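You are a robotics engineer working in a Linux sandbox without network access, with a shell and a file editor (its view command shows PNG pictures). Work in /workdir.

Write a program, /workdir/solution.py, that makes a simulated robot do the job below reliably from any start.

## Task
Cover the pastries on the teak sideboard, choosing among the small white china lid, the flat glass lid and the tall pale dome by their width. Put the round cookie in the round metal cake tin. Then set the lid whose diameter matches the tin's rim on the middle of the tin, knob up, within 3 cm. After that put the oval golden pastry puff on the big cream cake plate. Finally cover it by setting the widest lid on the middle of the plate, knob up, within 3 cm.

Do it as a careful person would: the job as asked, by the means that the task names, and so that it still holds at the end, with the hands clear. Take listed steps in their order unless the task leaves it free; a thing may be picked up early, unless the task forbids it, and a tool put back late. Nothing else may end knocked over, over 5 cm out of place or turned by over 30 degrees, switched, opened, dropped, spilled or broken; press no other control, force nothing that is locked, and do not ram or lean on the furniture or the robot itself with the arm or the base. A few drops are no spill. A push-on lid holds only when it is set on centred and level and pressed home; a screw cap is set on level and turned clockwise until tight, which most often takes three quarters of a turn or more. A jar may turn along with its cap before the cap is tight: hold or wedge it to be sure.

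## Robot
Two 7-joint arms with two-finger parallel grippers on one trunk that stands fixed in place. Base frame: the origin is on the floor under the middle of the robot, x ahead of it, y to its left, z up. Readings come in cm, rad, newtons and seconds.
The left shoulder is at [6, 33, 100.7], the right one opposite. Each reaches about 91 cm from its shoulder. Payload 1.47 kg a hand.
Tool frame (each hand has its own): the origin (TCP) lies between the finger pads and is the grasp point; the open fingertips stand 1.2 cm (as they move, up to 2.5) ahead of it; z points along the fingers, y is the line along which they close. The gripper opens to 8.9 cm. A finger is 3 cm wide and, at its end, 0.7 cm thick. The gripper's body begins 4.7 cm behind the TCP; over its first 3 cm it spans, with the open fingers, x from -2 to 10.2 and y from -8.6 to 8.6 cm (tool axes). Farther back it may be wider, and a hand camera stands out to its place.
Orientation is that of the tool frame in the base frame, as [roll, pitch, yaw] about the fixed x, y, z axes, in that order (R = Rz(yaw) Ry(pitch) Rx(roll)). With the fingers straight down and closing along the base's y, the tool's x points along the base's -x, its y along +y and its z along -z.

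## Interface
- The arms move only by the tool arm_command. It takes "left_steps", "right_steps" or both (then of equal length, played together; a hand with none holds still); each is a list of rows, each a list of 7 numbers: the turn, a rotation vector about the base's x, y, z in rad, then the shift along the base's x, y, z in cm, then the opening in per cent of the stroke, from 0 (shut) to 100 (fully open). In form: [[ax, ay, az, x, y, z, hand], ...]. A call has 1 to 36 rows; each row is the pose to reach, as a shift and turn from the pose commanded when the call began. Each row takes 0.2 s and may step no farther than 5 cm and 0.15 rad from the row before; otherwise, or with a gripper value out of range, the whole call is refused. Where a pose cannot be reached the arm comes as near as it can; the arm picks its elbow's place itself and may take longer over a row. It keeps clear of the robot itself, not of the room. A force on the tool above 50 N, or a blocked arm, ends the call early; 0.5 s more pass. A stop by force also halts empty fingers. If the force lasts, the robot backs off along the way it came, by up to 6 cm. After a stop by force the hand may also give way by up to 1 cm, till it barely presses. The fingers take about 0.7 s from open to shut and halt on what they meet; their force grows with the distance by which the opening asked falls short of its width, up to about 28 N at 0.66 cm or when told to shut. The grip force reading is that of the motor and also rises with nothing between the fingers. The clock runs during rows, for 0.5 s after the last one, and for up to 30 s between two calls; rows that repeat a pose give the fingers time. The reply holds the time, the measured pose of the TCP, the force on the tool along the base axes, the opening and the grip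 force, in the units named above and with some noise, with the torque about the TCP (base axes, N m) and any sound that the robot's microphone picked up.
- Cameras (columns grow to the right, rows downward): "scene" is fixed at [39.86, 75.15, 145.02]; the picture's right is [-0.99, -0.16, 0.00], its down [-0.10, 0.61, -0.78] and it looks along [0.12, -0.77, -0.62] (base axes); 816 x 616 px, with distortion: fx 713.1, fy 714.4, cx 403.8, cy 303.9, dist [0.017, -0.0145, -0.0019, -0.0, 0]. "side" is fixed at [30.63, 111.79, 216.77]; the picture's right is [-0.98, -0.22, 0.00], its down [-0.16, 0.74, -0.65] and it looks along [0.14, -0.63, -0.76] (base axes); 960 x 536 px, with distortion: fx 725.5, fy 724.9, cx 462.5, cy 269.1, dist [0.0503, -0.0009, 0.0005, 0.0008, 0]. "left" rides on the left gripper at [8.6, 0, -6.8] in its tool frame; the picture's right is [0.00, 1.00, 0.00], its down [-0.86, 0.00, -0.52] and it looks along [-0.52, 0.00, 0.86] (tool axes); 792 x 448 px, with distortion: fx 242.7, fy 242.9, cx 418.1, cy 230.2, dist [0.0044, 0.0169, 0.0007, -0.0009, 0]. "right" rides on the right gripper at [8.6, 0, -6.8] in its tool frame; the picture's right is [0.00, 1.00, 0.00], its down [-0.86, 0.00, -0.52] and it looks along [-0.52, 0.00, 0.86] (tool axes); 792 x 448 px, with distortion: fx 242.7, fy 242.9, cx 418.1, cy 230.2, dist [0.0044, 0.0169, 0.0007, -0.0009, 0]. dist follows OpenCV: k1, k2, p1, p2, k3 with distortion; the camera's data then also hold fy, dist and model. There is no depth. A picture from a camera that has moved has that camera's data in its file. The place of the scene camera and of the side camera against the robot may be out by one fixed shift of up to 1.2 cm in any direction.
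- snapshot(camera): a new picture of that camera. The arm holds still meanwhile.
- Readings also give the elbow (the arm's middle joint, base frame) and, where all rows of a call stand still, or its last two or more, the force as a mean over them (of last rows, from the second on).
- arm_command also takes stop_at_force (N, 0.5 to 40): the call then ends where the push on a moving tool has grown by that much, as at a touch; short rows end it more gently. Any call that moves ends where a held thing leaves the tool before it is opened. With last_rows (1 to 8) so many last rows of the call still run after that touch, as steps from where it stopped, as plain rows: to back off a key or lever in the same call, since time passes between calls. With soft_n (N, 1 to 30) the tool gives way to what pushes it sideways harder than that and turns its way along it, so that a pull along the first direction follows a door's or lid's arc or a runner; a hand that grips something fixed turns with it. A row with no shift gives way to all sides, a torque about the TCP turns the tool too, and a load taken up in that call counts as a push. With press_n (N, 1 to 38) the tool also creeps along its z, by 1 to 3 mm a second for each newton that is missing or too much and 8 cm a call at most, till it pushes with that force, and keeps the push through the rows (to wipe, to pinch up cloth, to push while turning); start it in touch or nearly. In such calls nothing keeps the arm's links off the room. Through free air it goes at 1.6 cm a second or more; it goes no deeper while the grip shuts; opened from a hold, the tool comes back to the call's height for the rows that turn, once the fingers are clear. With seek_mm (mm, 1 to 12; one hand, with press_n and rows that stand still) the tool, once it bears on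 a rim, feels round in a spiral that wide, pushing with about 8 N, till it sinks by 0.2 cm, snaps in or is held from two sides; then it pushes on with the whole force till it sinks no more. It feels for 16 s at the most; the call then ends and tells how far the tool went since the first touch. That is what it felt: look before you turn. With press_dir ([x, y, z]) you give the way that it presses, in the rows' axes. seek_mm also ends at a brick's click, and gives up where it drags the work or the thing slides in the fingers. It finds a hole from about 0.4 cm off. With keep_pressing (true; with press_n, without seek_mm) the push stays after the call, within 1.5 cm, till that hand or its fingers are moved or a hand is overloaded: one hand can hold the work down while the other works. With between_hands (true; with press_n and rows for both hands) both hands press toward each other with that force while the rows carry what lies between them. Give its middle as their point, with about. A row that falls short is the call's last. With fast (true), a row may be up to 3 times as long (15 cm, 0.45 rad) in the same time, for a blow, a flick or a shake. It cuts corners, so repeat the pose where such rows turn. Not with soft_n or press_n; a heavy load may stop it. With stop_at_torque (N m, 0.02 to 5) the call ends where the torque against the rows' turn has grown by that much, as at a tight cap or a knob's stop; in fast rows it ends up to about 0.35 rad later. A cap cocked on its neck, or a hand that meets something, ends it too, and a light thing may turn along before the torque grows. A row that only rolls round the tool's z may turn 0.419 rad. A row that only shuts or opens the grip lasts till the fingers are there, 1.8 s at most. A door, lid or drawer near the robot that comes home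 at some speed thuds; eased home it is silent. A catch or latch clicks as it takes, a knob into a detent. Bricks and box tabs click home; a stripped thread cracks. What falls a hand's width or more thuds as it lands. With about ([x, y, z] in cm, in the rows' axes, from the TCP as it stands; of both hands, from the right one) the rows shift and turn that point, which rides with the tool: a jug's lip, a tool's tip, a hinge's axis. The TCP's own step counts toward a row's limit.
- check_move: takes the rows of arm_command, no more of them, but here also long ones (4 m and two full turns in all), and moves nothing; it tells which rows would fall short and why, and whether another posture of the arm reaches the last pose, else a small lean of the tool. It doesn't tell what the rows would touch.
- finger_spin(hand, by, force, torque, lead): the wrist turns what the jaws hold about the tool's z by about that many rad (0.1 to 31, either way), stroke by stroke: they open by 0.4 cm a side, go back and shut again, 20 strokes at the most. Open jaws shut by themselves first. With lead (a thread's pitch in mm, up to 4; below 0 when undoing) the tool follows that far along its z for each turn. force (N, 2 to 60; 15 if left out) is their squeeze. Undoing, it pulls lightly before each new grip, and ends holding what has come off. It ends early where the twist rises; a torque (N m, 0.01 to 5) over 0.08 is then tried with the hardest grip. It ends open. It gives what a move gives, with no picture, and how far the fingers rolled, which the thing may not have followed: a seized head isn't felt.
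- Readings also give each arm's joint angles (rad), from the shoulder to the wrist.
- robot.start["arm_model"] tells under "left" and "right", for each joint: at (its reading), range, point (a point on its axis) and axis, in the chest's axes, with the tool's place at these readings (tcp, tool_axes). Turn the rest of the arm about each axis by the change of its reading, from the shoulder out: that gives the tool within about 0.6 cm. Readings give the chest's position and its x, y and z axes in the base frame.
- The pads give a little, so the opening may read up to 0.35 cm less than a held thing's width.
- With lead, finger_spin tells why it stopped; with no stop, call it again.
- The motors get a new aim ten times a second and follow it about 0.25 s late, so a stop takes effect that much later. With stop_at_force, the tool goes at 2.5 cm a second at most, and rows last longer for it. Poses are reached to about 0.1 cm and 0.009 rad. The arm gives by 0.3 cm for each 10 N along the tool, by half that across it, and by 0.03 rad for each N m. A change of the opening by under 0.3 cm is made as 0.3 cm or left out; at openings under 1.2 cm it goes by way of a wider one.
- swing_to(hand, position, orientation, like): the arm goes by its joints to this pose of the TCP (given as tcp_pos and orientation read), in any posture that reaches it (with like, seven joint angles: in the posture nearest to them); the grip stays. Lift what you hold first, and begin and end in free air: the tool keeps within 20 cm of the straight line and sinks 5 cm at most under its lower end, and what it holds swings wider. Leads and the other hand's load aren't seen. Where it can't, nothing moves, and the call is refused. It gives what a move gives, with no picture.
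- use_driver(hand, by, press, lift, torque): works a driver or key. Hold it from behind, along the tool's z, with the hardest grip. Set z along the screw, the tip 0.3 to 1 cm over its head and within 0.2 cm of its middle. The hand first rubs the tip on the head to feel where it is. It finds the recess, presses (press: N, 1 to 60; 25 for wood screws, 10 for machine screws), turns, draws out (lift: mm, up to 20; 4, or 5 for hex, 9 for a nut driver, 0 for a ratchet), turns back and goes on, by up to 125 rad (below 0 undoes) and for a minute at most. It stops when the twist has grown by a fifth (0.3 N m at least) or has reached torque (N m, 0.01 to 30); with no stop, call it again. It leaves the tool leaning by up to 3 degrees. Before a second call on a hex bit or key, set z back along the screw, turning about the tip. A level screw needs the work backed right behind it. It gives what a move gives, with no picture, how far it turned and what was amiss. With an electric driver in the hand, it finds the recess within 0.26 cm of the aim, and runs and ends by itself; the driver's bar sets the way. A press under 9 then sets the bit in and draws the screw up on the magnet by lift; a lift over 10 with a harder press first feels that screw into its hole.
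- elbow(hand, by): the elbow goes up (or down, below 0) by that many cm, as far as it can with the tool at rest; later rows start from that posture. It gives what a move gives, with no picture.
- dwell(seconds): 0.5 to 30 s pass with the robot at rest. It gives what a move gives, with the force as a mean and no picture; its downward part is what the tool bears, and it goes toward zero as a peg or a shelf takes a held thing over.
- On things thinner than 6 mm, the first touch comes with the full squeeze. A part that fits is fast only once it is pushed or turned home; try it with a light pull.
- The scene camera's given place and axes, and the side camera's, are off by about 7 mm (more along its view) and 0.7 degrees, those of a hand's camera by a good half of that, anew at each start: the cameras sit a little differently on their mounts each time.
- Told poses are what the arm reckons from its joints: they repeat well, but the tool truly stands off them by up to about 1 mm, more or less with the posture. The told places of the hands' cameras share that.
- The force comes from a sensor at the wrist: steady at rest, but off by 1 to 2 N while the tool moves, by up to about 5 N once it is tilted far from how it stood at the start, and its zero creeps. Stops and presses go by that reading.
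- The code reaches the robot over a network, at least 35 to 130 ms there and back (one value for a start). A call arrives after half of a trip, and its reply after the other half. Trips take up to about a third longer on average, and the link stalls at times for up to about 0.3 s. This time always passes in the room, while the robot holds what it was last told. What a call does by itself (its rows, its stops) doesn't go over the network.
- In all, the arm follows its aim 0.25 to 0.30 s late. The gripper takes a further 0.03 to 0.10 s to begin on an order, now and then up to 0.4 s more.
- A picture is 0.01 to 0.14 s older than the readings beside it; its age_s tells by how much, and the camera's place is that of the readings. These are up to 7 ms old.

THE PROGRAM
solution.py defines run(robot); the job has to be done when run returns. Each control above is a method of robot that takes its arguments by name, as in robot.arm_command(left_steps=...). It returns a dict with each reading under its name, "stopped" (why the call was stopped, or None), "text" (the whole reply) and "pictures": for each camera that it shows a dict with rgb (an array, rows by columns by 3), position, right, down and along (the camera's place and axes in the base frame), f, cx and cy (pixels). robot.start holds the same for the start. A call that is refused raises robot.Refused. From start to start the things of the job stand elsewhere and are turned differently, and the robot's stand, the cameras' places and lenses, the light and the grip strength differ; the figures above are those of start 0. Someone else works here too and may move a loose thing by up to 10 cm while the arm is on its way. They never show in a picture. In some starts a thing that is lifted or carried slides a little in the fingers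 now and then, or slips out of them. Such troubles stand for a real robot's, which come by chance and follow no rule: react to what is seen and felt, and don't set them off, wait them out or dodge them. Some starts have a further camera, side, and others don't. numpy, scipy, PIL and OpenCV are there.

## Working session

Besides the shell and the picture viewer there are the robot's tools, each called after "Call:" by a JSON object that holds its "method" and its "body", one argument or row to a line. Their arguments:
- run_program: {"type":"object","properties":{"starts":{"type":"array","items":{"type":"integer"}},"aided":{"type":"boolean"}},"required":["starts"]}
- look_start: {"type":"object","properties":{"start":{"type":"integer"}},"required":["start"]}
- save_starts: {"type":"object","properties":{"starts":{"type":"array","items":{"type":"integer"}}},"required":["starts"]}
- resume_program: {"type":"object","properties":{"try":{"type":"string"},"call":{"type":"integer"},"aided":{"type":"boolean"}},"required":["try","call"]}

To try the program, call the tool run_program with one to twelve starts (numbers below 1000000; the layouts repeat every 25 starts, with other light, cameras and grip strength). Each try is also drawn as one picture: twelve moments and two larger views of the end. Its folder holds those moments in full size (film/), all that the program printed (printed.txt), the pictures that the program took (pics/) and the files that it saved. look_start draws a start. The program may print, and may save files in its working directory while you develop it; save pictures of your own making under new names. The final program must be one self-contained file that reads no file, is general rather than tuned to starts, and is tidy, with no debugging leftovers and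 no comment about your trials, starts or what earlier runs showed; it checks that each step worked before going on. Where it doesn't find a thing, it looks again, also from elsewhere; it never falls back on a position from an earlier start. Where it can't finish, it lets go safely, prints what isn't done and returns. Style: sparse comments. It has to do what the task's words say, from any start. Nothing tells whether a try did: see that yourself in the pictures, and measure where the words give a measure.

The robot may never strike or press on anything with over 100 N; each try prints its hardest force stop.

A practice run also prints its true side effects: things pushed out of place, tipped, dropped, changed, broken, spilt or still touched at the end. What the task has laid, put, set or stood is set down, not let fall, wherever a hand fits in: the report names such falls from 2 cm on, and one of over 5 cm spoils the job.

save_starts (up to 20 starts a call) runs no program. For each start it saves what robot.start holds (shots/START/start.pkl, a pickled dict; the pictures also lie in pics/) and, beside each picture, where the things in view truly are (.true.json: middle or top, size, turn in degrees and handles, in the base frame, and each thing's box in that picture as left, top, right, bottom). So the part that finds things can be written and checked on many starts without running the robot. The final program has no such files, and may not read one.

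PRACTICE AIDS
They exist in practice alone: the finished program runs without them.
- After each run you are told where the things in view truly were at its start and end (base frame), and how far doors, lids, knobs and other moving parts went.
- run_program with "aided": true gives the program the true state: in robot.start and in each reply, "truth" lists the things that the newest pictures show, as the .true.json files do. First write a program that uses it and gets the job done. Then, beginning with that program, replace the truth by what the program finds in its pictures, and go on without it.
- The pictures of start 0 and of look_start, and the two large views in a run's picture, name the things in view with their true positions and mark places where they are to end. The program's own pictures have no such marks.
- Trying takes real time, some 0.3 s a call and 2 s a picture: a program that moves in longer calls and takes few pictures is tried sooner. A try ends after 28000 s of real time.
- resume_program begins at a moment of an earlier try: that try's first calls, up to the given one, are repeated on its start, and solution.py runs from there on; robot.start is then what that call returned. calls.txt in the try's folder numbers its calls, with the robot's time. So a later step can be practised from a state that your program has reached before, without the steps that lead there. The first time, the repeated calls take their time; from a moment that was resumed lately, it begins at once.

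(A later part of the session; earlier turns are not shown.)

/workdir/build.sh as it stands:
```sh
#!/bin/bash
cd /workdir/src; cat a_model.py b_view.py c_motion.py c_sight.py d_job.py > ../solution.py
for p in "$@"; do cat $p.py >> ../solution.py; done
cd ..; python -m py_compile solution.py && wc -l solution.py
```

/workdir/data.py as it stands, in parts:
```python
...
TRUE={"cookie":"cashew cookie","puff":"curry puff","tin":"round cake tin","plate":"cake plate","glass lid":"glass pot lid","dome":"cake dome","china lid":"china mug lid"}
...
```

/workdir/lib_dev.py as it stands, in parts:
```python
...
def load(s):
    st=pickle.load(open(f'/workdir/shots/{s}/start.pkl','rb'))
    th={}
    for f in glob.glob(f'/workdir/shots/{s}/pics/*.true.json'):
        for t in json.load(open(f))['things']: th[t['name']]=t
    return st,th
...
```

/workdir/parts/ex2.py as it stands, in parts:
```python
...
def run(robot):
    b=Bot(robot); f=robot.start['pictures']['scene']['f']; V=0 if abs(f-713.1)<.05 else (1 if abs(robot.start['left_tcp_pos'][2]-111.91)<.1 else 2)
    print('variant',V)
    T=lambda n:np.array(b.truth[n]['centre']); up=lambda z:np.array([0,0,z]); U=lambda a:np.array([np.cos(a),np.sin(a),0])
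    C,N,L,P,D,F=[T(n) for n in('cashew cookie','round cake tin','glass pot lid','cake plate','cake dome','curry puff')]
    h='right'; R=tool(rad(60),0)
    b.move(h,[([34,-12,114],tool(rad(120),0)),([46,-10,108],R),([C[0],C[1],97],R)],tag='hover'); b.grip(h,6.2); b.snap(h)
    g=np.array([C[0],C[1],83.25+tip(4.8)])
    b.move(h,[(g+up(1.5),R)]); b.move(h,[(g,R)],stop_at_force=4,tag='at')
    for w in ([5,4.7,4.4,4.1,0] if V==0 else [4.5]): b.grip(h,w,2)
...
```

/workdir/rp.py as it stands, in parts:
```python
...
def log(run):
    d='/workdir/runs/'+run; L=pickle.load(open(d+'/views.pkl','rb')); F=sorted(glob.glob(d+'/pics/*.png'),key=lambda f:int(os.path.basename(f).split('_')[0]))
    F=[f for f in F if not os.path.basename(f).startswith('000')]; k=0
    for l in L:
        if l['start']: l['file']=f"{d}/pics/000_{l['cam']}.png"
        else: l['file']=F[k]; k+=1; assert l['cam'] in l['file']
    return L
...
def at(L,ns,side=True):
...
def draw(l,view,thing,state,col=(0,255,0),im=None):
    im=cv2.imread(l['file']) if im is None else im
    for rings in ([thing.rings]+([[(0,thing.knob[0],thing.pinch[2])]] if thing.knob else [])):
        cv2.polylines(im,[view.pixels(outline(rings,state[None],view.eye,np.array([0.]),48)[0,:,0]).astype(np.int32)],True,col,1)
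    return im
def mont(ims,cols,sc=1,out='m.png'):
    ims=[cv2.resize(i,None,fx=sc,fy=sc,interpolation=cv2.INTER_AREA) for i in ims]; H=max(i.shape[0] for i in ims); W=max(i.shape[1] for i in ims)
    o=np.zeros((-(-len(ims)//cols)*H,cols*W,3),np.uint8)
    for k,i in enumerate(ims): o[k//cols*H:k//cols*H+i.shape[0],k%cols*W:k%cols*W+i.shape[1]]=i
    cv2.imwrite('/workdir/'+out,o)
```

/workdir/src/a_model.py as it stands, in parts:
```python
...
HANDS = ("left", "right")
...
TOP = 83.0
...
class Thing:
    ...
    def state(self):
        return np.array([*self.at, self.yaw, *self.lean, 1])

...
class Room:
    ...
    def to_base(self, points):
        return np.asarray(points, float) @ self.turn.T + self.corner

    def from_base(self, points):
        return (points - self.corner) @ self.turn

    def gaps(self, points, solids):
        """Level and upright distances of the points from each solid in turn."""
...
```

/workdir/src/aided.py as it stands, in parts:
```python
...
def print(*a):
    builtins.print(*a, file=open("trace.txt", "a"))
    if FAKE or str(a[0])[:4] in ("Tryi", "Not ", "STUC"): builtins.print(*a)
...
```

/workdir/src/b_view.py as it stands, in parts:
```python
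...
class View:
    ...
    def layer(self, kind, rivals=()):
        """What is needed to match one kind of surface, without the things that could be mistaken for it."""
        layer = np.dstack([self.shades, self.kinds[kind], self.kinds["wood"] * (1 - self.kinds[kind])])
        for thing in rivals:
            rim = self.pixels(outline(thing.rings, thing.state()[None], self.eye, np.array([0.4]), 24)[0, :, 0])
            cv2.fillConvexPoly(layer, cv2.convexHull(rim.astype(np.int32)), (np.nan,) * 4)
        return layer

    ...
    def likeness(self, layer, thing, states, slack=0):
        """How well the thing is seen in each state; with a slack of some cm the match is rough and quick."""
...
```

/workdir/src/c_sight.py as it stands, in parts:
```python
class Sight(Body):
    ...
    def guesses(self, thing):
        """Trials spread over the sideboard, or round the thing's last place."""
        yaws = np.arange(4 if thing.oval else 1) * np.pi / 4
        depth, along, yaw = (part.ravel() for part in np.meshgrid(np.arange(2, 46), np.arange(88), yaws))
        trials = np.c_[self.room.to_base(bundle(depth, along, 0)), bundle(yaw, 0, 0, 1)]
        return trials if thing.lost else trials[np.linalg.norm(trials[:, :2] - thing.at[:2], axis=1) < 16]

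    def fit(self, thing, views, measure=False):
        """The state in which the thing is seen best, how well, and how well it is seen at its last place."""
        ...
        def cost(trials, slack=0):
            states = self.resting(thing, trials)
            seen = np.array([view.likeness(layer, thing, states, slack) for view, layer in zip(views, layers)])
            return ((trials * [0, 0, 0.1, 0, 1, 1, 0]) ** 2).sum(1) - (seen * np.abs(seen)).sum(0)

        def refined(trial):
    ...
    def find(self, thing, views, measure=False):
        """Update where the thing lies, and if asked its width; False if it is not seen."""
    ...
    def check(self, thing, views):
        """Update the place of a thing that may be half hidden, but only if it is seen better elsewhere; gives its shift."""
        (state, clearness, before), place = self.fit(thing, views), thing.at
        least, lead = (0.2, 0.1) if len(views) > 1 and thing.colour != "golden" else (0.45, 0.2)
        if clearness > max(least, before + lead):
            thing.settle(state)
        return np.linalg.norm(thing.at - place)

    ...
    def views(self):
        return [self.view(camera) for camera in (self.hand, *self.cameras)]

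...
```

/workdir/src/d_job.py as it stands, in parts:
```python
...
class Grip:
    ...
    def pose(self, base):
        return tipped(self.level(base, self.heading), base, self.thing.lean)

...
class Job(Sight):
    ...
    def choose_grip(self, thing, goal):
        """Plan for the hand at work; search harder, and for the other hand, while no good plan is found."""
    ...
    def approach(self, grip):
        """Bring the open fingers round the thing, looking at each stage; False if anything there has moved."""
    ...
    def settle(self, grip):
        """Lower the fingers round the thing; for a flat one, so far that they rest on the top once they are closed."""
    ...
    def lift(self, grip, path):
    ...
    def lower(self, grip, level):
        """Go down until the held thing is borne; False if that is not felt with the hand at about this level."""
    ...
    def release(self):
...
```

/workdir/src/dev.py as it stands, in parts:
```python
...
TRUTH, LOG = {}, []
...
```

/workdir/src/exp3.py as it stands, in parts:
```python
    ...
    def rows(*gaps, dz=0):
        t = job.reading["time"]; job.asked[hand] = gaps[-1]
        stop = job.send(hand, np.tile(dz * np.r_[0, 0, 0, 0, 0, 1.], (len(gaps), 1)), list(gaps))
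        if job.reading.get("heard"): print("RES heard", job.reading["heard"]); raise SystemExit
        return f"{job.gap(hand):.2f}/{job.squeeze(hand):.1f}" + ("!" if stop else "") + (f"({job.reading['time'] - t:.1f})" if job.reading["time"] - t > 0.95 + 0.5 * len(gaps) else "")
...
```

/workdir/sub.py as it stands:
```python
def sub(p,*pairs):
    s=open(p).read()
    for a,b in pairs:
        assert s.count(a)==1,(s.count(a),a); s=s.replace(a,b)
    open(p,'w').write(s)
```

```bash
cd /workdir && for r in 024_start0 024_start3; do echo == $r; grep -v "FIT.*#0 " runs/$r/trace.txt | sed -n 8,34p | cut -c1-200; done; echo == 13; grep -v "FIT.*#0 " runs/024_start13/trace.txt | sed -n 8,24p | cut -c1-200;  grep -n -B14 -A40 "dome is out of reach" runs/024_start13/trace.txt | grep -v "FIT \(china\|cookie\|puff\|tin\|glass\)" | cut -c1-200
```

```text
== 024_start0
   FIT plate v1 #4 1.00 (was 0.82) [62.82 24.6  83.  ] yaw 0 lean [0. 0.] moved 0.8 err 0.4 tilt 0 cpu 0.0
   FIT tin v1 #4 0.73 (was 0.72) [58.83 -0.03 83.  ] yaw 0 lean [0. 0.] moved 0.3 err 0.2 tilt 0 cpu 0.0
   FIT puff v1 #4 0.91 (was 0.78) [ 50.02 -24.02  83.  ] yaw 63 lean [0. 0.] moved 0.6 err 0.6 tilt 0 cpu 0.0
   FIT cookie v1 #4 0.95 (was 0.89) [ 52.72 -13.83  83.  ] yaw 0 lean [0. 0.] moved 0.3 err 0.4 tilt 0 cpu 0.0
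ROOM [ 45.31 -30.21   0.  ] -0.2 {'scene': array([-0.1 , -0.51,  0.81]), 'right': array([-0.05,  0.14, -0.65]), 'left': array([ 0.01, -0.04, -0.49]), 'side': array([ 1.19, -0.77, -0.31])} {'left': np.
PLAN glass lid left cost 10.9 hd -8 tilt 46 roll 0 swing -0 shy 0.0 short 0.1 aside [-0.38 -0.09] span 3.5 skew -8 V [-0.9  5.  -7.5 18. ] H [1. 1. 2. 6. 6. 7. 7. 7. 2. 2.] cpu 0.36
CHOSE glass lid l11
#5 18.1 l n8 [71.88  1.82 95.34] [ 0. 58. -9.] F[0.3, -0.3, 0.0] gap 5.89 0.0N  
   FIT glass lid v1 #8 0.71 (was 0.70) [78.92  0.88 83.  ] yaw 0 lean [0. 0.] moved 0.1 err 0.1 tilt 0 cpu 0.0
   FIT cookie v3 #8 0.24 (was -0.00) [53.47  3.23 83.3 ] yaw 0 lean [0. 0.] moved 17.1 err 16.9 tilt 0 cpu 0.2
   FIT puff v3 #8 0.02 (was -0.00) [ 57.37 -10.26  83.  ] yaw 40 lean [0. 0.] moved 15.6 err 15.0 tilt 0 cpu 0.4
   FIT tin v3 #8 0.30 (was 0.30) [58.51 -0.19 83.  ] yaw 0 lean [0. 0.] moved 0.4 err 0.5 tilt 0 cpu 0.2
   FIT plate v3 #8 1.43 (was 1.43) [63.   24.55 83.  ] yaw 0 lean [0. 0.] moved 0.2 err 0.4 tilt 0 cpu 0.1
   FIT china lid v3 #8 1.27 (was 1.27) [52.01 41.5  83.  ] yaw 0 lean [0. 0.] moved 0.1  cpu 0.1
   FIT dome v3 #8 0.77 (was 0.76) [ 72.59 -19.1   83.  ] yaw 0 lean [0. 0.] moved 0.1 err 0.2 tilt 0 cpu 0.6
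#9 23.9 l n2 [75.64  1.28 90.24] [ 0. 57. -8.] F[0.5, -0.1, 0.0] gap 5.89 0.0N  
   FIT glass lid v1 #10 0.60 (was 0.60) [78.97  0.95 83.  ] yaw 0 lean [0. 0.] moved 0.1 err 0.1 tilt 0 cpu 0.0
#11 25.8 l n7 [76.42  1.41 89.21] [-0. 57. -8.] F[0.0, -0.3, 1.3] gap 5.89 0.1N in row 6 (left hand): the force on the tool changed by as much as was asked; the commanded pose now li 
   FIT cookie v3 #14 0.22 (was 0.20) [ 52.8 -13.6  83. ] yaw 0 lean [0. 0.] moved 0.2 err 0.3 tilt 0 cpu 0.3
   FIT puff v3 #14 0.62 (was 0.58) [ 50.3  -24.15  83.  ] yaw 46 lean [0. 0.] moved 0.3 err 0.7 tilt 0 cpu 0.4
   FIT tin v3 #14 0.09 (was 0.06) [58.75 -0.68 83.  ] yaw 0 lean [0. 0.] moved 0.7 err 0.7 tilt 0 cpu 0.2
   FIT plate v3 #14 1.42 (was 1.41) [63.   24.55 83.  ] yaw 0 lean [0. 0.] moved 0.2 err 0.4 tilt 0 cpu 0.1
   FIT china lid v3 #14 1.28 (was 1.28) [51.98 41.51 83.  ] yaw 0 lean [0. 0.] moved 0.1  cpu 0.1
   FIT dome v3 #14 0.80 (was 0.80) [ 72.58 -19.01  83.  ] yaw 0 lean [0. 0.] moved 0.1 err 0.1 tilt 0 cpu 0.5
   FIT glass lid v1 #14 0.58 (was 0.57) [79.    0.98 83.  ] yaw 0 lean [0. 0.] moved 0.0 err 0.0 tilt 0 cpu 0.0
#15 28.9 l n3 [73.09  1.92 95.31] [-0. 57. -8.] F[0.4, -0.1, -0.4] gap 5.89 0.0N  
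   FIT glass lid v3 #18 0.89 (was 0.88) [78.95  0.88 83.  ] yaw 0 lean [0. 0.] moved 0.1 err 0.1 tilt 0 cpu 0.8
== 024_start3
   FIT plate v1 #4 1.00 (was 0.18) [63.14 30.35 83.  ] yaw 0 lean [0. 0.] moved 1.4 err 0.4 tilt 0 cpu 0.0
   FIT tin v1 #4 0.60 (was 0.33) [60.03  6.38 83.  ] yaw 0 lean [0. 0.] moved 0.7 err 0.2 tilt 0 cpu 0.0
   FIT puff v1 #4 0.89 (was 0.51) [ 49.96 -19.09  83.  ] yaw 49 lean [0. 0.] moved 1.1 err 0.7 tilt 0 cpu 0.0
   FIT cookie v1 #4 0.94 (was 0.78) [51.63 -7.71 83.  ] yaw 0 lean [0. 0.] moved 0.6 err 0.4 tilt 0 cpu 0.0
ROOM [ 45.44 -25.1    0.  ] -0.2 {'scene': array([-1.  ,  1.53,  0.41]), 'right': array([ 0.32, -0.2 , -0.44]), 'left': array([-0.71,  0.07,  0.8 ])} {'left': np.float64(0.9004025807946374), 'right': 
PLAN glass lid left cost 12.9 hd -3 tilt 47 roll 0 swing 0 shy 0.0 short 0.1 aside [ 0.3  -0.09] span 3.5 skew -3 V [ 0.2  5.  -7.6 18. ] H [1. 6. 6. 6. 6. 7. 7. 7. 7. 7.] cpu 0.37
CHOSE glass lid l13
#5 16.5 l n8 [72.81  6.56 95.34] [ 0. 57. -3.] F[-0.1, 0.4, 0.2] gap 5.87 0.0N  
   FIT glass lid v1 #7 0.66 (was 0.63) [79.13  6.07 83.  ] yaw 0 lean [0. 0.] moved 0.2 err 0.1 tilt 0 cpu 0.0
   FIT cookie v2 #7 0.14 (was 0.10) [52.2  3.3 83.3] yaw 0 lean [0. 0.] moved 11.0 err 11.4 tilt 0 cpu 0.2
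   FIT puff v2 #7 0.01 (was -0.00) [52.46 -6.25 83.  ] yaw 136 lean [0. 0.] moved 13.1 err 13.7 tilt 0 cpu 0.3
   FIT tin v2 #7 0.32 (was 0.25) [59.9   6.81 83.  ] yaw 0 lean [0. 0.] moved 0.5 err 0.6 tilt 0 cpu 0.1
   FIT plate v2 #7 1.02 (was 1.02) [62.98 30.42 83.  ] yaw 0 lean [0. 0.] moved 0.2 err 0.4 tilt 0 cpu 0.0
   FIT china lid v2 #7 0.72 (was 0.72) [51.92 47.18 83.  ] yaw 0 lean [0. 0.] moved 0.2 err 0.2 tilt 0 cpu 0.2
   FIT dome v2 #7 0.62 (was 0.61) [ 72.8 -13.9  83. ] yaw 0 lean [0. 0.] moved 0.1 err 0.2 tilt 0 cpu 0.3
#8 21.1 l n2 [75.79  6.2  90.26] [ 0. 57. -4.] F[-0.1, -0.3, 0.2] gap 5.87 0.1N  
   FIT glass lid v1 #9 0.60 (was 0.57) [79.1   6.06 83.  ] yaw 0 lean [0. 0.] moved 0.0 err 0.1 tilt 0 cpu 0.0
#10 23.3 l n7 [77.54  6.19 88.08] [-0. 57. -3.] F[-0.3, 0.1, 0.9] gap 5.87 0.0N  
   FIT cookie v2 #12 0.06 (was -0.00) [53.97  8.57 83.3 ] yaw 0 lean [0. 0.] moved 16.5 err 16.8 tilt 0 cpu 0.2
   FIT puff v2 #12 -0.00 (was -0.00) [ 49.96 -19.09  83.  ] yaw 49 lean [0. 0.] moved 0.0 err 0.7 tilt 0 cpu 0.3
   FIT tin v2 #12 0.10 (was 0.03) [59.96  6.84 83.  ] yaw 0 lean [0. 0.] moved 0.5 err 0.7 tilt 0 cpu 0.1
   FIT plate v2 #12 1.00 (was 1.00) [62.98 30.42 83.  ] yaw 0 lean [0. 0.] moved 0.2 err 0.4 tilt 0 cpu 0.0
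   FIT china lid v2 #12 0.73 (was 0.72) [51.94 47.36 83.  ] yaw 0 lean [0. 0.] moved 0.0 err 0.4 tilt 0 cpu 0.2
   FIT dome v2 #12 0.72 (was 0.72) [ 72.8  -13.84  83.  ] yaw 0 lean [0. 0.] moved 0.1 err 0.2 tilt 0 cpu 0.4
   FIT glass lid v1 #12 0.58 (was 0.58) [79.09  6.05 83.  ] yaw 0 lean [0. 0.] moved 0.0 err 0.1 tilt 0 cpu 0.0
#13 26.7 l n1 [77.5   6.14 88.08] [-0. 57. -3.] F[-0.1, -0.5, 0.2] gap 3.61 23.9N  
#14 27.9 l n3 [77.48  6.24 89.1 ] [-0. 57. -3.] F[0.0, 0.0, -2.3] gap 3.61 23.7N  
== 13
   FIT plate v1 #4 0.92 (was 0.86) [58.17 19.86 83.  ] yaw 0 lean [0. 0.] moved 0.5 err 0.2 tilt 0 cpu 0.0
   FIT tin v1 #4 0.80 (was 0.78) [54.07 -4.89 83.  ] yaw 0 lean [0. 0.] moved 0.2 err 0.1 tilt 0 cpu 0.0
   FIT puff v1 #4 0.96 (was 0.95) [ 46.65 -29.35  83.  ] yaw 105 lean [0. 0.] moved 0.3 err 0.1 tilt 0 cpu 0.0
   FIT cookie v1 #4 0.94 (was 0.94) [ 50.6  -20.45  83.  ] yaw 0 lean [0. 0.] moved 0.2 err 0.2 tilt 0 cpu 0.0
ROOM [ 40.86 -35.86   0.  ] 0.3 {'scene': array([ 1.58, -0.25, -2.07]), 'right': array([-0.91,  0.15,  0.33]), 'left': array([-0.09, -0.01, -0.43])} {'left': np.float64(0.9061224719997618), 'right': n
PLAN glass lid left cost 11.5 hd -5 tilt 46 roll 0 swing -3 shy 0.0 short 0.2 aside [-0.07  0.36] span 3.5 skew -5 V [-1.   5.  -7.9 18. ] H [1. 1. 2. 6. 6. 7. 7. 7. 2. 2.] cpu 0.31
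CHOSE glass lid l11
#5 16.4 l n8 [67.47 -3.02 95.29] [-0. 57. -5.] F[-0.3, -0.3, 0.0] gap 5.88 0.1N  
   FIT glass lid v1 #7 0.61 (was 0.60) [73.93 -3.96 83.  ] yaw 0 lean [0. 0.] moved 0.3 err 0.1 tilt 0 cpu 0.0
   FIT cookie v2 #7 0.31 (was 0.30) [ 50.9  -20.82  83.  ] yaw 0 lean [0. 0.] moved 0.5 err 0.4 tilt 0 cpu 0.2
   FIT puff v2 #7 0.08 (was -0.00) [ 48.48 -12.75  83.  ] yaw 62 lean [0. 0.] moved 16.7 err 16.7 tilt 0 cpu 0.3
   FIT tin v2 #7 0.48 (was 0.47) [54.2  -4.76 83.  ] yaw 0 lean [0. 0.] moved 0.2 err 0.3 tilt 0 cpu 0.1
   FIT plate v2 #7 1.02 (was 1.02) [58.08 20.06 83.  ] yaw 0 lean [0. 0.] moved 0.2 err 0.1 tilt 0 cpu 0.0
   FIT china lid v2 #7 0.77 (was 0.76) [47.18 36.84 83.  ] yaw 0 lean [0. 0.] moved 0.2 err 0.2 tilt 0 cpu 0.2
   FIT dome v2 #7 0.36 (was 0.13) [ 77.81 -22.06  83.  ] yaw 0 lean [0. 0.] moved 10.1 err 10.3 tilt 0 cpu 0.3
   FIT glass lid v2 #9 0.73 (was 0.72) [74.02 -4.01 83.  ] yaw 0 lean [0. 0.] moved 0.1 err 0.0 tilt 0 cpu 0.5
DRAWN [33.31 31.7  83.  ] [74.0, -4.0, 85.2]
191-PLAN dome left cost 1788.0 hd -38 tilt 64 roll 0 swing 64 shy 0.5 short 0.1 aside [-0.38 -0.63] span 2.4 skew -38 V [ -5.    4.7 -14.1   6.3] H [ 6. 10. 10. 10. 10. 10. 10.  7.  7.  4.] cpu 1.24
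192-PLAN    binds s0:-0.5@1/b0 s15:1.0@1/b29 miss 5.05 @ 1 of 17
193-PLAN dome right cost 386.3 hd -1 tilt 68 roll 0 swing 60 shy 0.8 short 0.0 aside [-0.67  1.73] span 2.4 skew -1 V [ -5.    4.7 -14.1   6.3] H [ 6. 10. 10. 10. 10. 10. 10.  7.  7.  4.] cpu 1.54
194-PLAN    binds s0:-1.4@2/b0 s1:-0.7@2/b15 s2:-1.2@0/b26 s4:1.0@1/b26 miss 0.04 @ 7 of 18
195-CHOSE dome r386!
196-PLAN dome left cost 1910.8 hd -38 tilt 64 roll 0 swing -6 shy 0.2 short 0.1 aside [-0.04 -1.2 ] span 2.4 skew -38 V [ -5.    4.1 -13.9   6.5] H [0. 0. 1. 1. 1. 1. 2. 2. 2. 2.] cpu 0.45
197-PLAN    binds s0:-0.6@1/b0 s15:1.0@1/b29 miss 5.35 @ 1 of 17
198-PLAN dome right cost 408.0 hd -2 tilt 67 roll 0 swing -34 shy 0.7 short 0.2 aside [0.2  0.96] span 2.4 skew -2 V [ -5.    4.1 -13.9   6.5] H [0. 0. 1. 1. 1. 1. 2. 2. 2. 2.] cpu 0.41
199-PLAN    binds s0:-1.6@1/b0 s1:-0.6@1/b15 s2:-0.2@0/b26 s4:1.3@0/b25 miss 0.1 @ 11 of 17
200-PLAN dome left cost 1712.3 hd -38 tilt 65 roll 0 swing 7 shy 0.6 short 0.1 aside [-0.6  -2.82] span 2.4 skew -38 V [ -5.    4.1 -13.9   6.5] H [0. 0. 1. 1. 1. 1. 2. 2. 2. 2.] cpu 1.42
201-PLAN    binds s0:-0.7@1/b0 s15:0.6@1/b29 miss 5.23 @ 1 of 17
202-PLAN dome right cost 377.0 hd 0 tilt 65 roll 0 swing -23 shy 0.7 short 0.1 aside [1.26 1.09] span 2.4 skew 0 V [ -5.    4.1 -13.9   6.5] H [0. 0. 1. 1. 1. 1. 2. 2. 2. 2.] cpu 1.39
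203-PLAN    binds s0:-1.4@1/b10 s1:-0.8@1/b15 s2:0.1@3/b26 s4:0.4@0/b25 miss 0.25 @ 0 of 17
204-CHOSE dome r377!
205:Trying again: the dome is out of reach
206-SEEK dome
207-#94 149.0 l n15 [ 63.9  -23.57 104.89] [  0.  39. -23.] F[0.2, 0.3, -0.1] gap 4.83 0.0N  
208-   FIT dome v2 #96 1.19 (was 0.00) [ 67.83 -24.01  83.  ] yaw 0 lean [0. 0.] moved 12.1 err 0.1 tilt 0 cpu 0.5
209-   FIT dome v2 #98 1.17 (was 1.16) [ 67.82 -24.01  83.  ] yaw 0 lean [0. 0.] moved 0.0 err 0.1 tilt 0 cpu 0.1
213-PLAN dome left cost 0.1 hd -22 tilt 46 roll 0 swing 0 shy 0.0 short 0.0 aside [ 0.1  -0.14] span 2.4 skew -22 V [-4.8 -0.1 -2.6  1. ] H [ 6. 10. 10. 10. 10. 10. 10.  7.  7.  4.] cpu 0.32
214-CHOSE dome l0
215-#99 152.8 l n3 [ 63.33 -22.29 104.88] [ -0.  46. -22.] F[0.1, 0.1, -0.2] gap 4.83 0.1N  
216-   FIT dome v1 #101 1.01 (was 1.01) [ 67.88 -24.    83.  ] yaw 0 lean [0. 0.] moved 0.1 err 0.2 tilt 0 cpu 0.0
220-#102 157.8 l n2 [ 65.79 -23.26  99.14] [ -0.  47. -22.] F[0.0, 0.0, 0.0] gap 4.83 0.1N  
221-   FIT dome v1 #103 0.96 (was 0.95) [ 67.84 -23.91  83.  ] yaw 0 lean [0. 0.] moved 0.1 err 0.2 tilt 0 cpu 0.0
222-#104 160.0 l n7 [ 67.21 -23.68  96.7 ] [  0.  46. -22.] F[0.3, 0.3, 0.3] gap 4.83 0.1N  
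226-   FIT dome v1 #106 0.86 (was 0.86) [ 67.77 -23.95  83.  ] yaw 0 lean [0. 0.] moved 0.1 err 0.1 tilt 0 cpu 0.0
227-#107 162.3 l n1 [ 67.21 -23.65  96.71] [  1.  47. -22.] F[0.3, 0.2, 0.1] gap 2.55 28.4N  
228-#108 163.6 l n3 [ 67.18 -23.61  97.84] [  0.  46. -22.] F[0.3, 0.2, -1.7] gap 2.55 28.4N  
229-#109 165.2 l n6 [ 63.1  -23.5   98.89] [ -0.  47. -21.] F[-0.2, -0.1, 0.0] gap 0.0 21.3N in row 5 (left hand): the held thing left the tool; the commanded pose is now the measured one 
230-Trying again: the dome slipped out
231-#110 166.4 l n1 [ 63.11 -23.47  98.86] [ -0.  46. -21.] F[0.1, 0.1, 0.0] gap 4.35 0.1N  
232-#111 168.4 l n3 [ 59.82 -22.15 107.24] [ -0.  46. -21.] F[0.2, -0.1, -0.1] gap 4.35 0.1N  
233-   FIT dome v2 #113 1.22 (was 0.21) [ 66.06 -24.26  83.04] yaw 0 lean [0. 0.] moved 3.1 err 0.2 tilt 0 cpu 0.8
237-PLAN dome left cost 0.2 hd -20 tilt 45 roll 0 swing -1 shy 0.0 short 0.0 aside [-0.11 -0.11] span 2.4 skew -20 V [-0.8  1.  -0.8  1. ] H [ 6. 10. 10. 10. 10. 10. 10.  7.  7.  4.] cpu 0.29
238-PLAN dome right cost 4.5 hd -37 tilt 56 roll 0 swing 40 shy 0.0 short 0.0 aside [ 0.07 -0.36] span 2.4 skew -37 V [-0.8  1.  -0.8  1. ] H [ 6. 10. 10. 10. 10. 10. 10.  7.  7.  4.] cpu 0.32
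239-CHOSE dome r5
240-#114 176.3 l n20 [ 28.16  35.46 113.44] [ -0.  20. -21.] F[0.0, 0.2, 0.1] gap 4.35 0.1N  
241-#115 180.0 r n15 [ 43.75 -14.75 111.99] [ 1. 21. 55.] F[-0.1, 0.2, 0.3] gap 4.9 0.1N  
242-#116 183.6 r n14 [ 61.67 -21.26 104.04] [  0.  56. -38.] F[-0.3, 0.0, -0.2] gap 4.9 0.1N  
243-   FIT dome v1 #118 0.93 (was 0.92) [ 66.02 -24.28  83.12] yaw 0 lean [-1. -0.] moved 0.1 err 0.2 tilt 0 cpu 0.1
```

```bash
cd /workdir && grep "FIT dome" runs/024_start13/trace.txt | cut -c1-130; cat rp.py
```

```text
   FIT dome v3 #0 0.96 (was 0.00) [ 67.86 -24.05  83.  ] yaw 0 lean [0. 0.] moved 0.0 err 0.2 tilt 0 cpu 0.3
   FIT dome v1 #4 0.82 (was 0.79) [ 67.86 -23.94  83.  ] yaw 0 lean [0. 0.] moved 0.1 err 0.2 tilt 0 cpu 0.0
   FIT dome v2 #7 0.36 (was 0.13) [ 77.81 -22.06  83.  ] yaw 0 lean [0. 0.] moved 10.1 err 10.3 tilt 0 cpu 0.3
   FIT dome v2 #12 0.74 (was 0.04) [ 67.89 -24.13  83.  ] yaw 0 lean [0. 0.] moved 10.1 err 0.2 tilt 0 cpu 0.4
   FIT dome v2 #14 0.73 (was 0.73) [ 67.9  -24.11  83.  ] yaw 0 lean [0. 0.] moved 0.0 err 0.2 tilt 0 cpu 0.5
   FIT dome v2 #17 0.83 (was 0.82) [ 67.87 -24.06  83.  ] yaw 0 lean [0. 0.] moved 0.1 err 0.2 tilt 0 cpu 0.1
   FIT dome v2 #22 0.86 (was 0.85) [ 67.88 -24.06  83.  ] yaw 0 lean [0. 0.] moved 0.1 err 0.2 tilt 0 cpu 0.0
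   FIT dome v2 #25 0.81 (was 0.80) [ 67.87 -24.06  83.  ] yaw 0 lean [0. 0.] moved 0.1 err 0.2 tilt 0 cpu 0.0
   FIT dome v2 #32 0.71 (was 0.70) [ 67.87 -24.1   83.  ] yaw 0 lean [0. 0.] moved 0.0 err 0.2 tilt 0 cpu 0.4
   FIT dome v2 #45 0.56 (was 0.56) [ 67.82 -24.13  83.  ] yaw 0 lean [0. 0.] moved 0.1 err 0.2 tilt 0 cpu 0.6
   FIT dome v2 #48 0.36 (was 0.18) [ 77.91 -21.7   83.  ] yaw 0 lean [0. 0.] moved 10.3 err 10.5 tilt 0 cpu 0.4
   FIT dome v2 #50 0.38 (was 0.38) [ 77.94 -21.75  83.  ] yaw 0 lean [0. 0.] moved 0.1 err 10.5 tilt 0 cpu 0.4
   FIT dome v2 #53 0.35 (was 0.35) [ 77.85 -21.77  83.  ] yaw 0 lean [0. 0.] moved 0.1 err 10.4 tilt 0 cpu 0.5
   FIT dome v2 #58 0.29 (was 0.28) [ 78.92 -30.94  83.  ] yaw 0 lean [0. 0.] moved 9.3 err 13.2 tilt 0 cpu 0.3
   FIT dome v2 #70 1.09 (was 0.26) [ 68.18 -24.34  83.  ] yaw 0 lean [0. 0.] moved 10.1 err 0.6 tilt 0 cpu 0.3
   FIT dome v2 #73 0.75 (was 0.73) [ 67.87 -24.08  83.  ] yaw 0 lean [0. 0.] moved 0.4 err 0.2 tilt 0 cpu 0.6
   FIT dome v2 #78 0.71 (was 0.70) [ 67.87 -24.1   83.  ] yaw 0 lean [0. 0.] moved 0.4 err 0.2 tilt 0 cpu 0.5
   FIT dome v2 #93 0.32 (was 0.06) [ 78.43 -29.86  83.  ] yaw 0 lean [0. 0.] moved 11.6 err 12.2 tilt 0 cpu 0.3
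   FIT dome v2 #96 1.19 (was 0.00) [ 67.83 -24.01  83.  ] yaw 0 lean [0. 0.] moved 12.1 err 0.1 tilt 0 cpu 0.5
   FIT dome v2 #98 1.17 (was 1.16) [ 67.82 -24.01  83.  ] yaw 0 lean [0. 0.] moved 0.0 err 0.1 tilt 0 cpu 0.1
   FIT dome v1 #101 1.01 (was 1.01) [ 67.88 -24.    83.  ] yaw 0 lean [0. 0.] moved 0.1 err 0.2 tilt 0 cpu 0.0
   FIT dome v1 #103 0.96 (was 0.95) [ 67.84 -23.91  83.  ] yaw 0 lean [0. 0.] moved 0.1 err 0.2 tilt 0 cpu 0.0
   FIT dome v1 #106 0.86 (was 0.86) [ 67.77 -23.95  83.  ] yaw 0 lean [0. 0.] moved 0.1 err 0.1 tilt 0 cpu 0.0
   FIT dome v2 #113 1.22 (was 0.21) [ 66.06 -24.26  83.04] yaw 0 lean [0. 0.] moved 3.1 err 0.2 tilt 0 cpu 0.8
   FIT dome v1 #118 0.93 (was 0.92) [ 66.02 -24.28  83.12] yaw 0 lean [-1. -0.] moved 0.1 err 0.2 tilt 0 cpu 0.1
   FIT dome v1 #120 0.68 (was 0.66) [ 66.02 -24.28  83.08] yaw 0 lean [-0.  0.] moved 0.0 err 0.2 tilt 0 cpu 0.1
   FIT dome v1 #123 0.62 (was 0.58) [ 65.91 -24.32  83.14] yaw 0 lean [-1. -0.] moved 0.1 err 0.2 tilt 0 cpu 0.1
   FIT dome v2 #135 0.73 (was 0.71) [57.96 20.13 84.1 ] yaw 0 lean [0. 0.] moved 0.3 err 0.2 tilt 0 cpu 0.3
   FIT dome v2 #138 0.84 (was 0.83) [57.87 20.36 84.1 ] yaw 0 lean [0. 0.] moved 0.2 err 0.4 tilt 0 cpu 0.1
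"""Rebuild the program's state at logged pictures of a run."""
import glob,os,pickle,types,numpy as np,cv2,time
from data import module,TRUE
from lib_dev import load
np.set_printoptions(precision=2,suppress=True,linewidth=200)
M=module('a_model','b_view','c_motion','c_sight','d_job'); globals().update({k:v for k,v in M.items() if k[0]!='_'})
st0=load(0)[0]
def log(run):
    d='/workdir/runs/'+run; L=pickle.load(open(d+'/views.pkl','rb')); F=sorted(glob.glob(d+'/pics/*.png'),key=lambda f:int(os.path.basename(f).split('_')[0]))
    F=[f for f in F if not os.path.basename(f).startswith('000')]; k=0
    for l in L:
        if l['start']: l['file']=f"{d}/pics/000_{l['cam']}.png"
        else: l['file']=F[k]; k+=1; assert l['cam'] in l['file']
    return L
def picture(l): return dict(l['pic'],rgb=cv2.imread(l['file'])[:,:,::-1].copy())
def at(L,ns,side=True):
    S=Job(types.SimpleNamespace(start=dict(st0,pictures={l['cam']:picture(l) for l in L if l['start']})))
    G=[l for l in L if l['n'] in ns and not l['start']]; l=G[-1]; S.reading=l['reading']; S.errors=l['errors']; S.trust=dict.fromkeys(HANDS,1); S.room=Room(*l['room'])
    for t in S.things:
        s,lost=l['known'][t.name]
        if s is not False: t.settle(s)
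        t.lost=lost
    S.by={t.name:t for t in S.things}; S.held=l['held'] and types.SimpleNamespace(thing=S.by[l['held']]); S.truth=l['truth']
    return S,[S.view(l['cam'],picture(l)) for l in G if side or l['cam']!='side'],G
def draw(l,view,thing,state,col=(0,255,0),im=None):
    im=cv2.imread(l['file']) if im is None else im
    for rings in ([thing.rings]+([[(0,thing.knob[0],thing.pinch[2])]] if thing.knob else [])):
        cv2.polylines(im,[view.pixels(outline(rings,state[None],view.eye,np.array([0.]),48)[0,:,0]).astype(np.int32)],True,col,1)
    return im
def mont(ims,cols,sc=1,out='m.png'):
    ims=[cv2.resize(i,None,fx=sc,fy=sc,interpolation=cv2.INTER_AREA) for i in ims]; H=max(i.shape[0] for i in ims); W=max(i.shape[1] for i in ims)
    o=np.zeros((-(-len(ims)//cols)*H,cols*W,3),np.uint8)
    for k,i in enumerate(ims): o[k//cols*H:k//cols*H+i.shape[0],k%cols*W:k%cols*W+i.shape[1]]=i
    cv2.imwrite('/workdir/'+out,o)
```

```bash
cd /workdir && python - <<'EOF'
from rp import *
L=log('024_start13'); ims=[]
for ns in ([6,7],[47,48],[92,93]):
    S,V,G=at(L,ns); d=S.by['dome']; st,c,b=S.fit(d,V)
    for l,v in zip(G,V):
        lay=v.layer('pale',[t for t in S.things if t is not d and not t.floor and t.colour in('grey','pale')])
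        im=draw(l,v,d,d.state()); im=draw(l,v,d,st,(0,0,255),im)
        im[np.isnan(v.shades[...,0])]//=2
        print(ns,l['cam'],v.likeness(lay,d,np.array([d.state(),st])))
        ims.append(im[:448])
mont(ims,2,.75)
EOF
```

```text
[6, 7] left [0.09 0.23]
[6, 7] scene [0.09 0.28]
[47, 48] left [0.12 0.2 ]
[47, 48] scene [0.13 0.3 ]
[92, 93] left [0. 0.]
[92, 93] scene [0.03 0.31]
```

View /workdir/m.png

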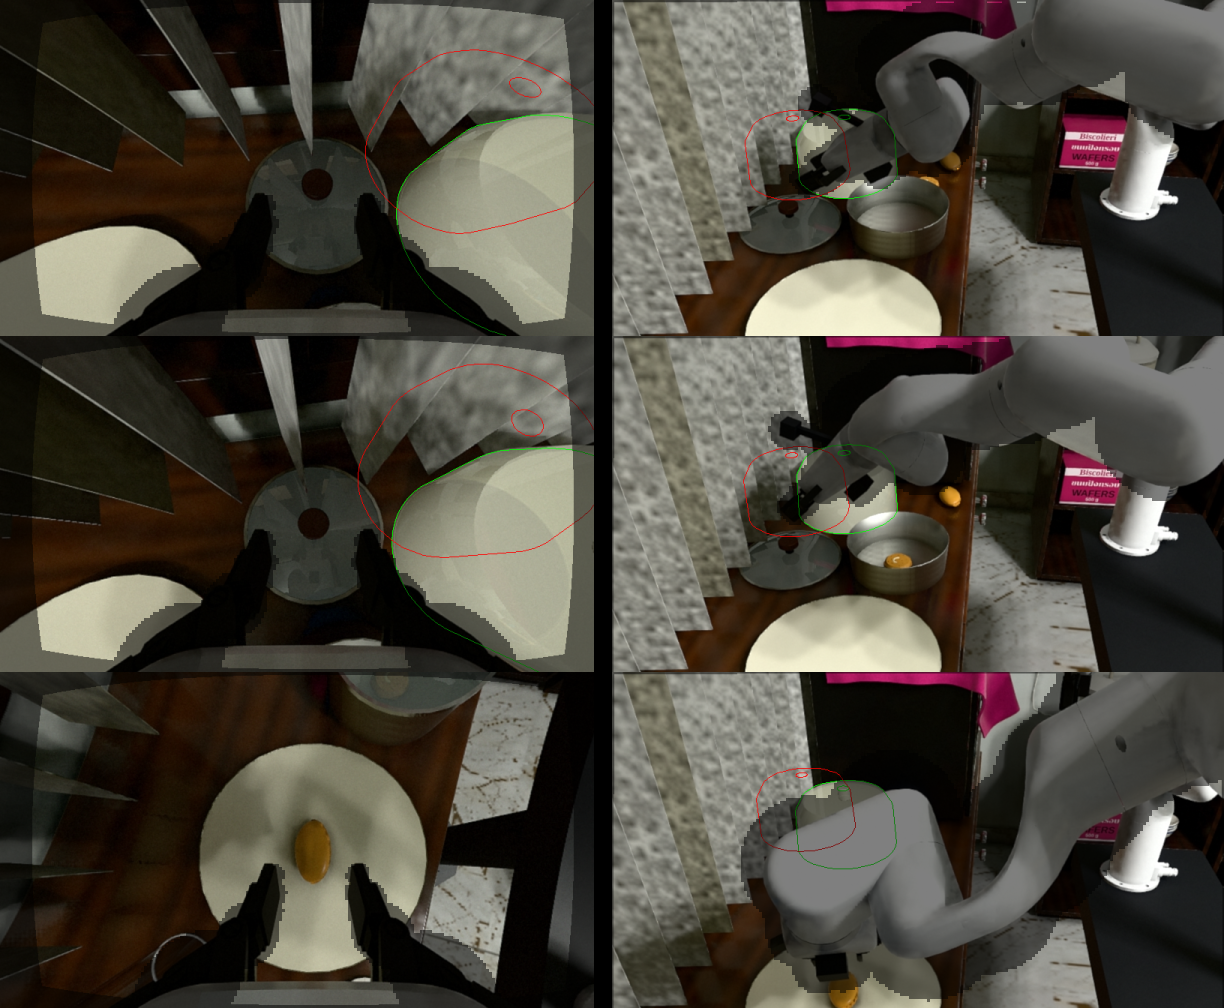

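```bash
cd /workdir && python - <<'EOF'
from sub import sub
sub('src/c_sight.py', ('''            return ((trials * [0, 0, 0.1, 0, 1, 1, 0]) ** 2).sum(1) - (seen * np.abs(seen)).sum(0)
''', '''            walls = self.room.gaps(states[:, :3] + [0, 0, thing.height], self.room.furniture[:2])
            buried = sum((upright < 0) * np.maximum(0, thing.radius - 2.5 - level) for level, upright in walls)
            return ((trials * [0, 0, 0.1, 0, 1, 1, 0]) ** 2).sum(1) + 0.1 * buried - (seen * np.abs(seen)).sum(0)
'''))
EOF
cat > fp.py <<'EOF'
"""false and missed shifts of check() on logged pictures: fp.py out run..."""
import sys
from rp import *
rng=np.random.default_rng(0); rows=[]
for run in sys.argv[2:]:
    L=log(run); G=[l for l in L if not l['start']]
    for i,l in enumerate(G[:-1]):
        if l['cam'] not in HANDS or G[i+1]['cam']!='scene' or G[i+1]['n']!=l['n']+1: continue
        ns=[g['n'] for g in G[i:i+3] if g is l or g['cam'] not in HANDS]
        for side in ([True,False] if len(ns)==3 else [False]):
            S,V,_=at(L,ns,side); known=[t for t in S.things if not t.lost]
            for t in known:
                tr=S.truth.get(TRUE[t.name])
                if l['held']==t.name or not tr or t.at[2]>85 and t.name!='glass lid': continue
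                if any(c.at[2]+c.height>t.at[2]+t.height and np.linalg.norm((c.at-t.at)[:2])<c.radius-2 for c in known): continue
                true=np.array(tr['centre'][:2]); keep=t.state()
                if np.linalg.norm(true-t.at[:2])>1: t.at=np.r_[true,t.at[2]]
                base=t.state()
                for shift in (0,rng.uniform(3,10)):
                    a=rng.uniform(0,7); t.settle(base+np.r_[shift*np.cos(a),shift*np.sin(a),0,0,0,0,0])
                    s,c,b=S.fit(t,V); rows.append((run,l['n'],side,t.name,shift,c,b,np.linalg.norm(s[:2]-true),np.linalg.norm(s[:2]-t.at[:2])))
                t.settle(keep)
pickle.dump(rows,open(sys.argv[1],'wb'))
EOF
export OMP_NUM_THREADS=1 OPENBLAS_NUM_THREADS=1; ls runs | grep -v "^00\|^01" | tr '\n' ' '; (python fp.py /tmp/fp1.pkl 024_start13 & python fp.py /tmp/fp2.pkl 024_start0; wait) 2>&1 | tail -5
cat > fp2.py <<'EOF'
import pickle,sys,numpy as np
R=[r for f in sys.argv[1:] for r in pickle.load(open(f,'rb'))]
def acc(r):
    least,lead=(0.2,0.1) if r[3] not in('cookie','puff') else (0.45,0.2)
    return r[5]>max(least,r[6]+lead)
print('false:'); 
for r in R:
    if r[4]==0 and r[7]>1.2 and r[5]>r[6]+.05 and r[5]>(.15 if r[3] not in('cookie','puff') else .35): print('  ',*r[:4],np.round(r[5:],2),acc(r))
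for n in sorted({r[3] for r in R}):
    for side in (True,False):
        Q=[r for r in R if r[3]==n and r[4] and r[2]==side]
        if Q: print(n,side,len(Q),'found',sum(acc(r) and r[7]<1.5 for r in Q),'wrong',sum(acc(r) and r[7]>=1.5 for r in Q),'clear pct',np.percentile([r[5] for r in Q if r[7]<1.5] or [0],[0,10,25,50]).round(2))
EOF
python fp2.py /tmp/fp1.pkl /tmp/fp2.pkl
```

```text
020_start0 021_start25 022_start25 023_start200 023_start212 023_start219 024_start0 024_start13 024_start3 false:
   024_start13 6 False dome [ 0.24  0.13 12.36 12.27] True
   024_start13 8 False dome [ 0.24  0.15 12.5  12.5 ] False
   024_start13 52 False dome [ 0.27  0.18 12.36 12.36] False
   024_start13 92 False dome [0.25 0.06 8.86 9.22] True
   024_start0 6 False dome [ 0.3   0.19 12.58 12.68] True
   024_start0 16 False dome [ 0.2   0.14 11.7  11.8 ] False
   024_start0 91 True glass lid [ 0.16  0.   16.93 16.84] False
   024_start0 91 False glass lid [ 0.16  0.   16.93 16.84] False
china lid True 15 found 15 wrong 0 clear pct [1.29 1.29 1.29 1.29]
china lid False 45 found 45 wrong 0 clear pct [0.74 0.75 0.75 0.77]
cookie True 5 found 2 wrong 0 clear pct [0.22 0.31 0.44 0.65]
cookie False 13 found 8 wrong 0 clear pct [0.22 0.31 0.47 0.94]
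dome True 18 found 18 wrong 0 clear pct [0.54 0.65 0.74 0.94]
dome False 44 found 32 wrong 6 clear pct [0.11 0.25 0.45 0.71]
glass lid True 18 found 16 wrong 0 clear pct [0.19 0.63 0.7  0.75]
glass lid False 46 found 40 wrong 0 clear pct [0.15 0.22 0.33 0.51]
plate True 14 found 14 wrong 0 clear pct [1.08 1.38 1.41 1.41]
plate False 33 found 33 wrong 0 clear pct [0.86 0.97 1.   1.  ]
puff True 16 found 12 wrong 0 clear pct [0.11 0.41 0.65 0.99]
puff False 42 found 33 wrong 0 clear pct [0.31 0.55 0.66 0.74]
tin True 9 found 8 wrong 0 clear pct [0.09 0.26 0.31 0.51]
tin False 23 found 22 wrong 0 clear pct [0.09 0.26 0.35 0.5 ]
```

```bash
cd /workdir && python - <<'EOF'
from sub import sub
sub('src/c_sight.py', ('len(views) > 1 and thing.colour != "golden" else', 'len(views) > 1 and thing.colour == "grey" else'), ('thing.at[:2], axis=1) < 16]', 'thing.at[:2], axis=1) < 12]'))
sub('fp2.py', ("(0.2,0.1) if r[3] not in('cookie','puff') else", "(0.2,0.1) if r[3] in('tin','glass lid') else"))
EOF
cat > src/exp5.py <<'EOF'


# development only: set the glass lid deep against the blind first
_survey = Job.survey
def survey(self):
    _survey(self)
    lid = self.things[5]
    k = int(abs(self.robot.start["left_tcp_pos"][0]) * 100) % 3
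    for u in (35.0, [36.0, 36.3, 36.2][k]):
        goal = self.room.to_base([u, [31.7, 35.5, 38][k], TOP])
        grip, cost = self.choose_grip(lid, lid.at + [0, 0, 0.01])
        grip.shy = 0.6 if u == 35 else 1.0
        if self.approach(grip):
            self.lift(grip, [lid.at + [0, 0, 1.5], goal + [0, 0, 1.0]])
            self.lower(grip, grip.pose(goal)[2]); self.release()
        self.find(lid, self.views()); print("DRAWN", self.room.from_base(lid.at), TRUTH[TRUE[lid.name]]["centre"])
Job.survey = survey
NO_SIDE = True
EOF
./build.sh dev aided_tail exp5
```

```text
1232 solution.py
```

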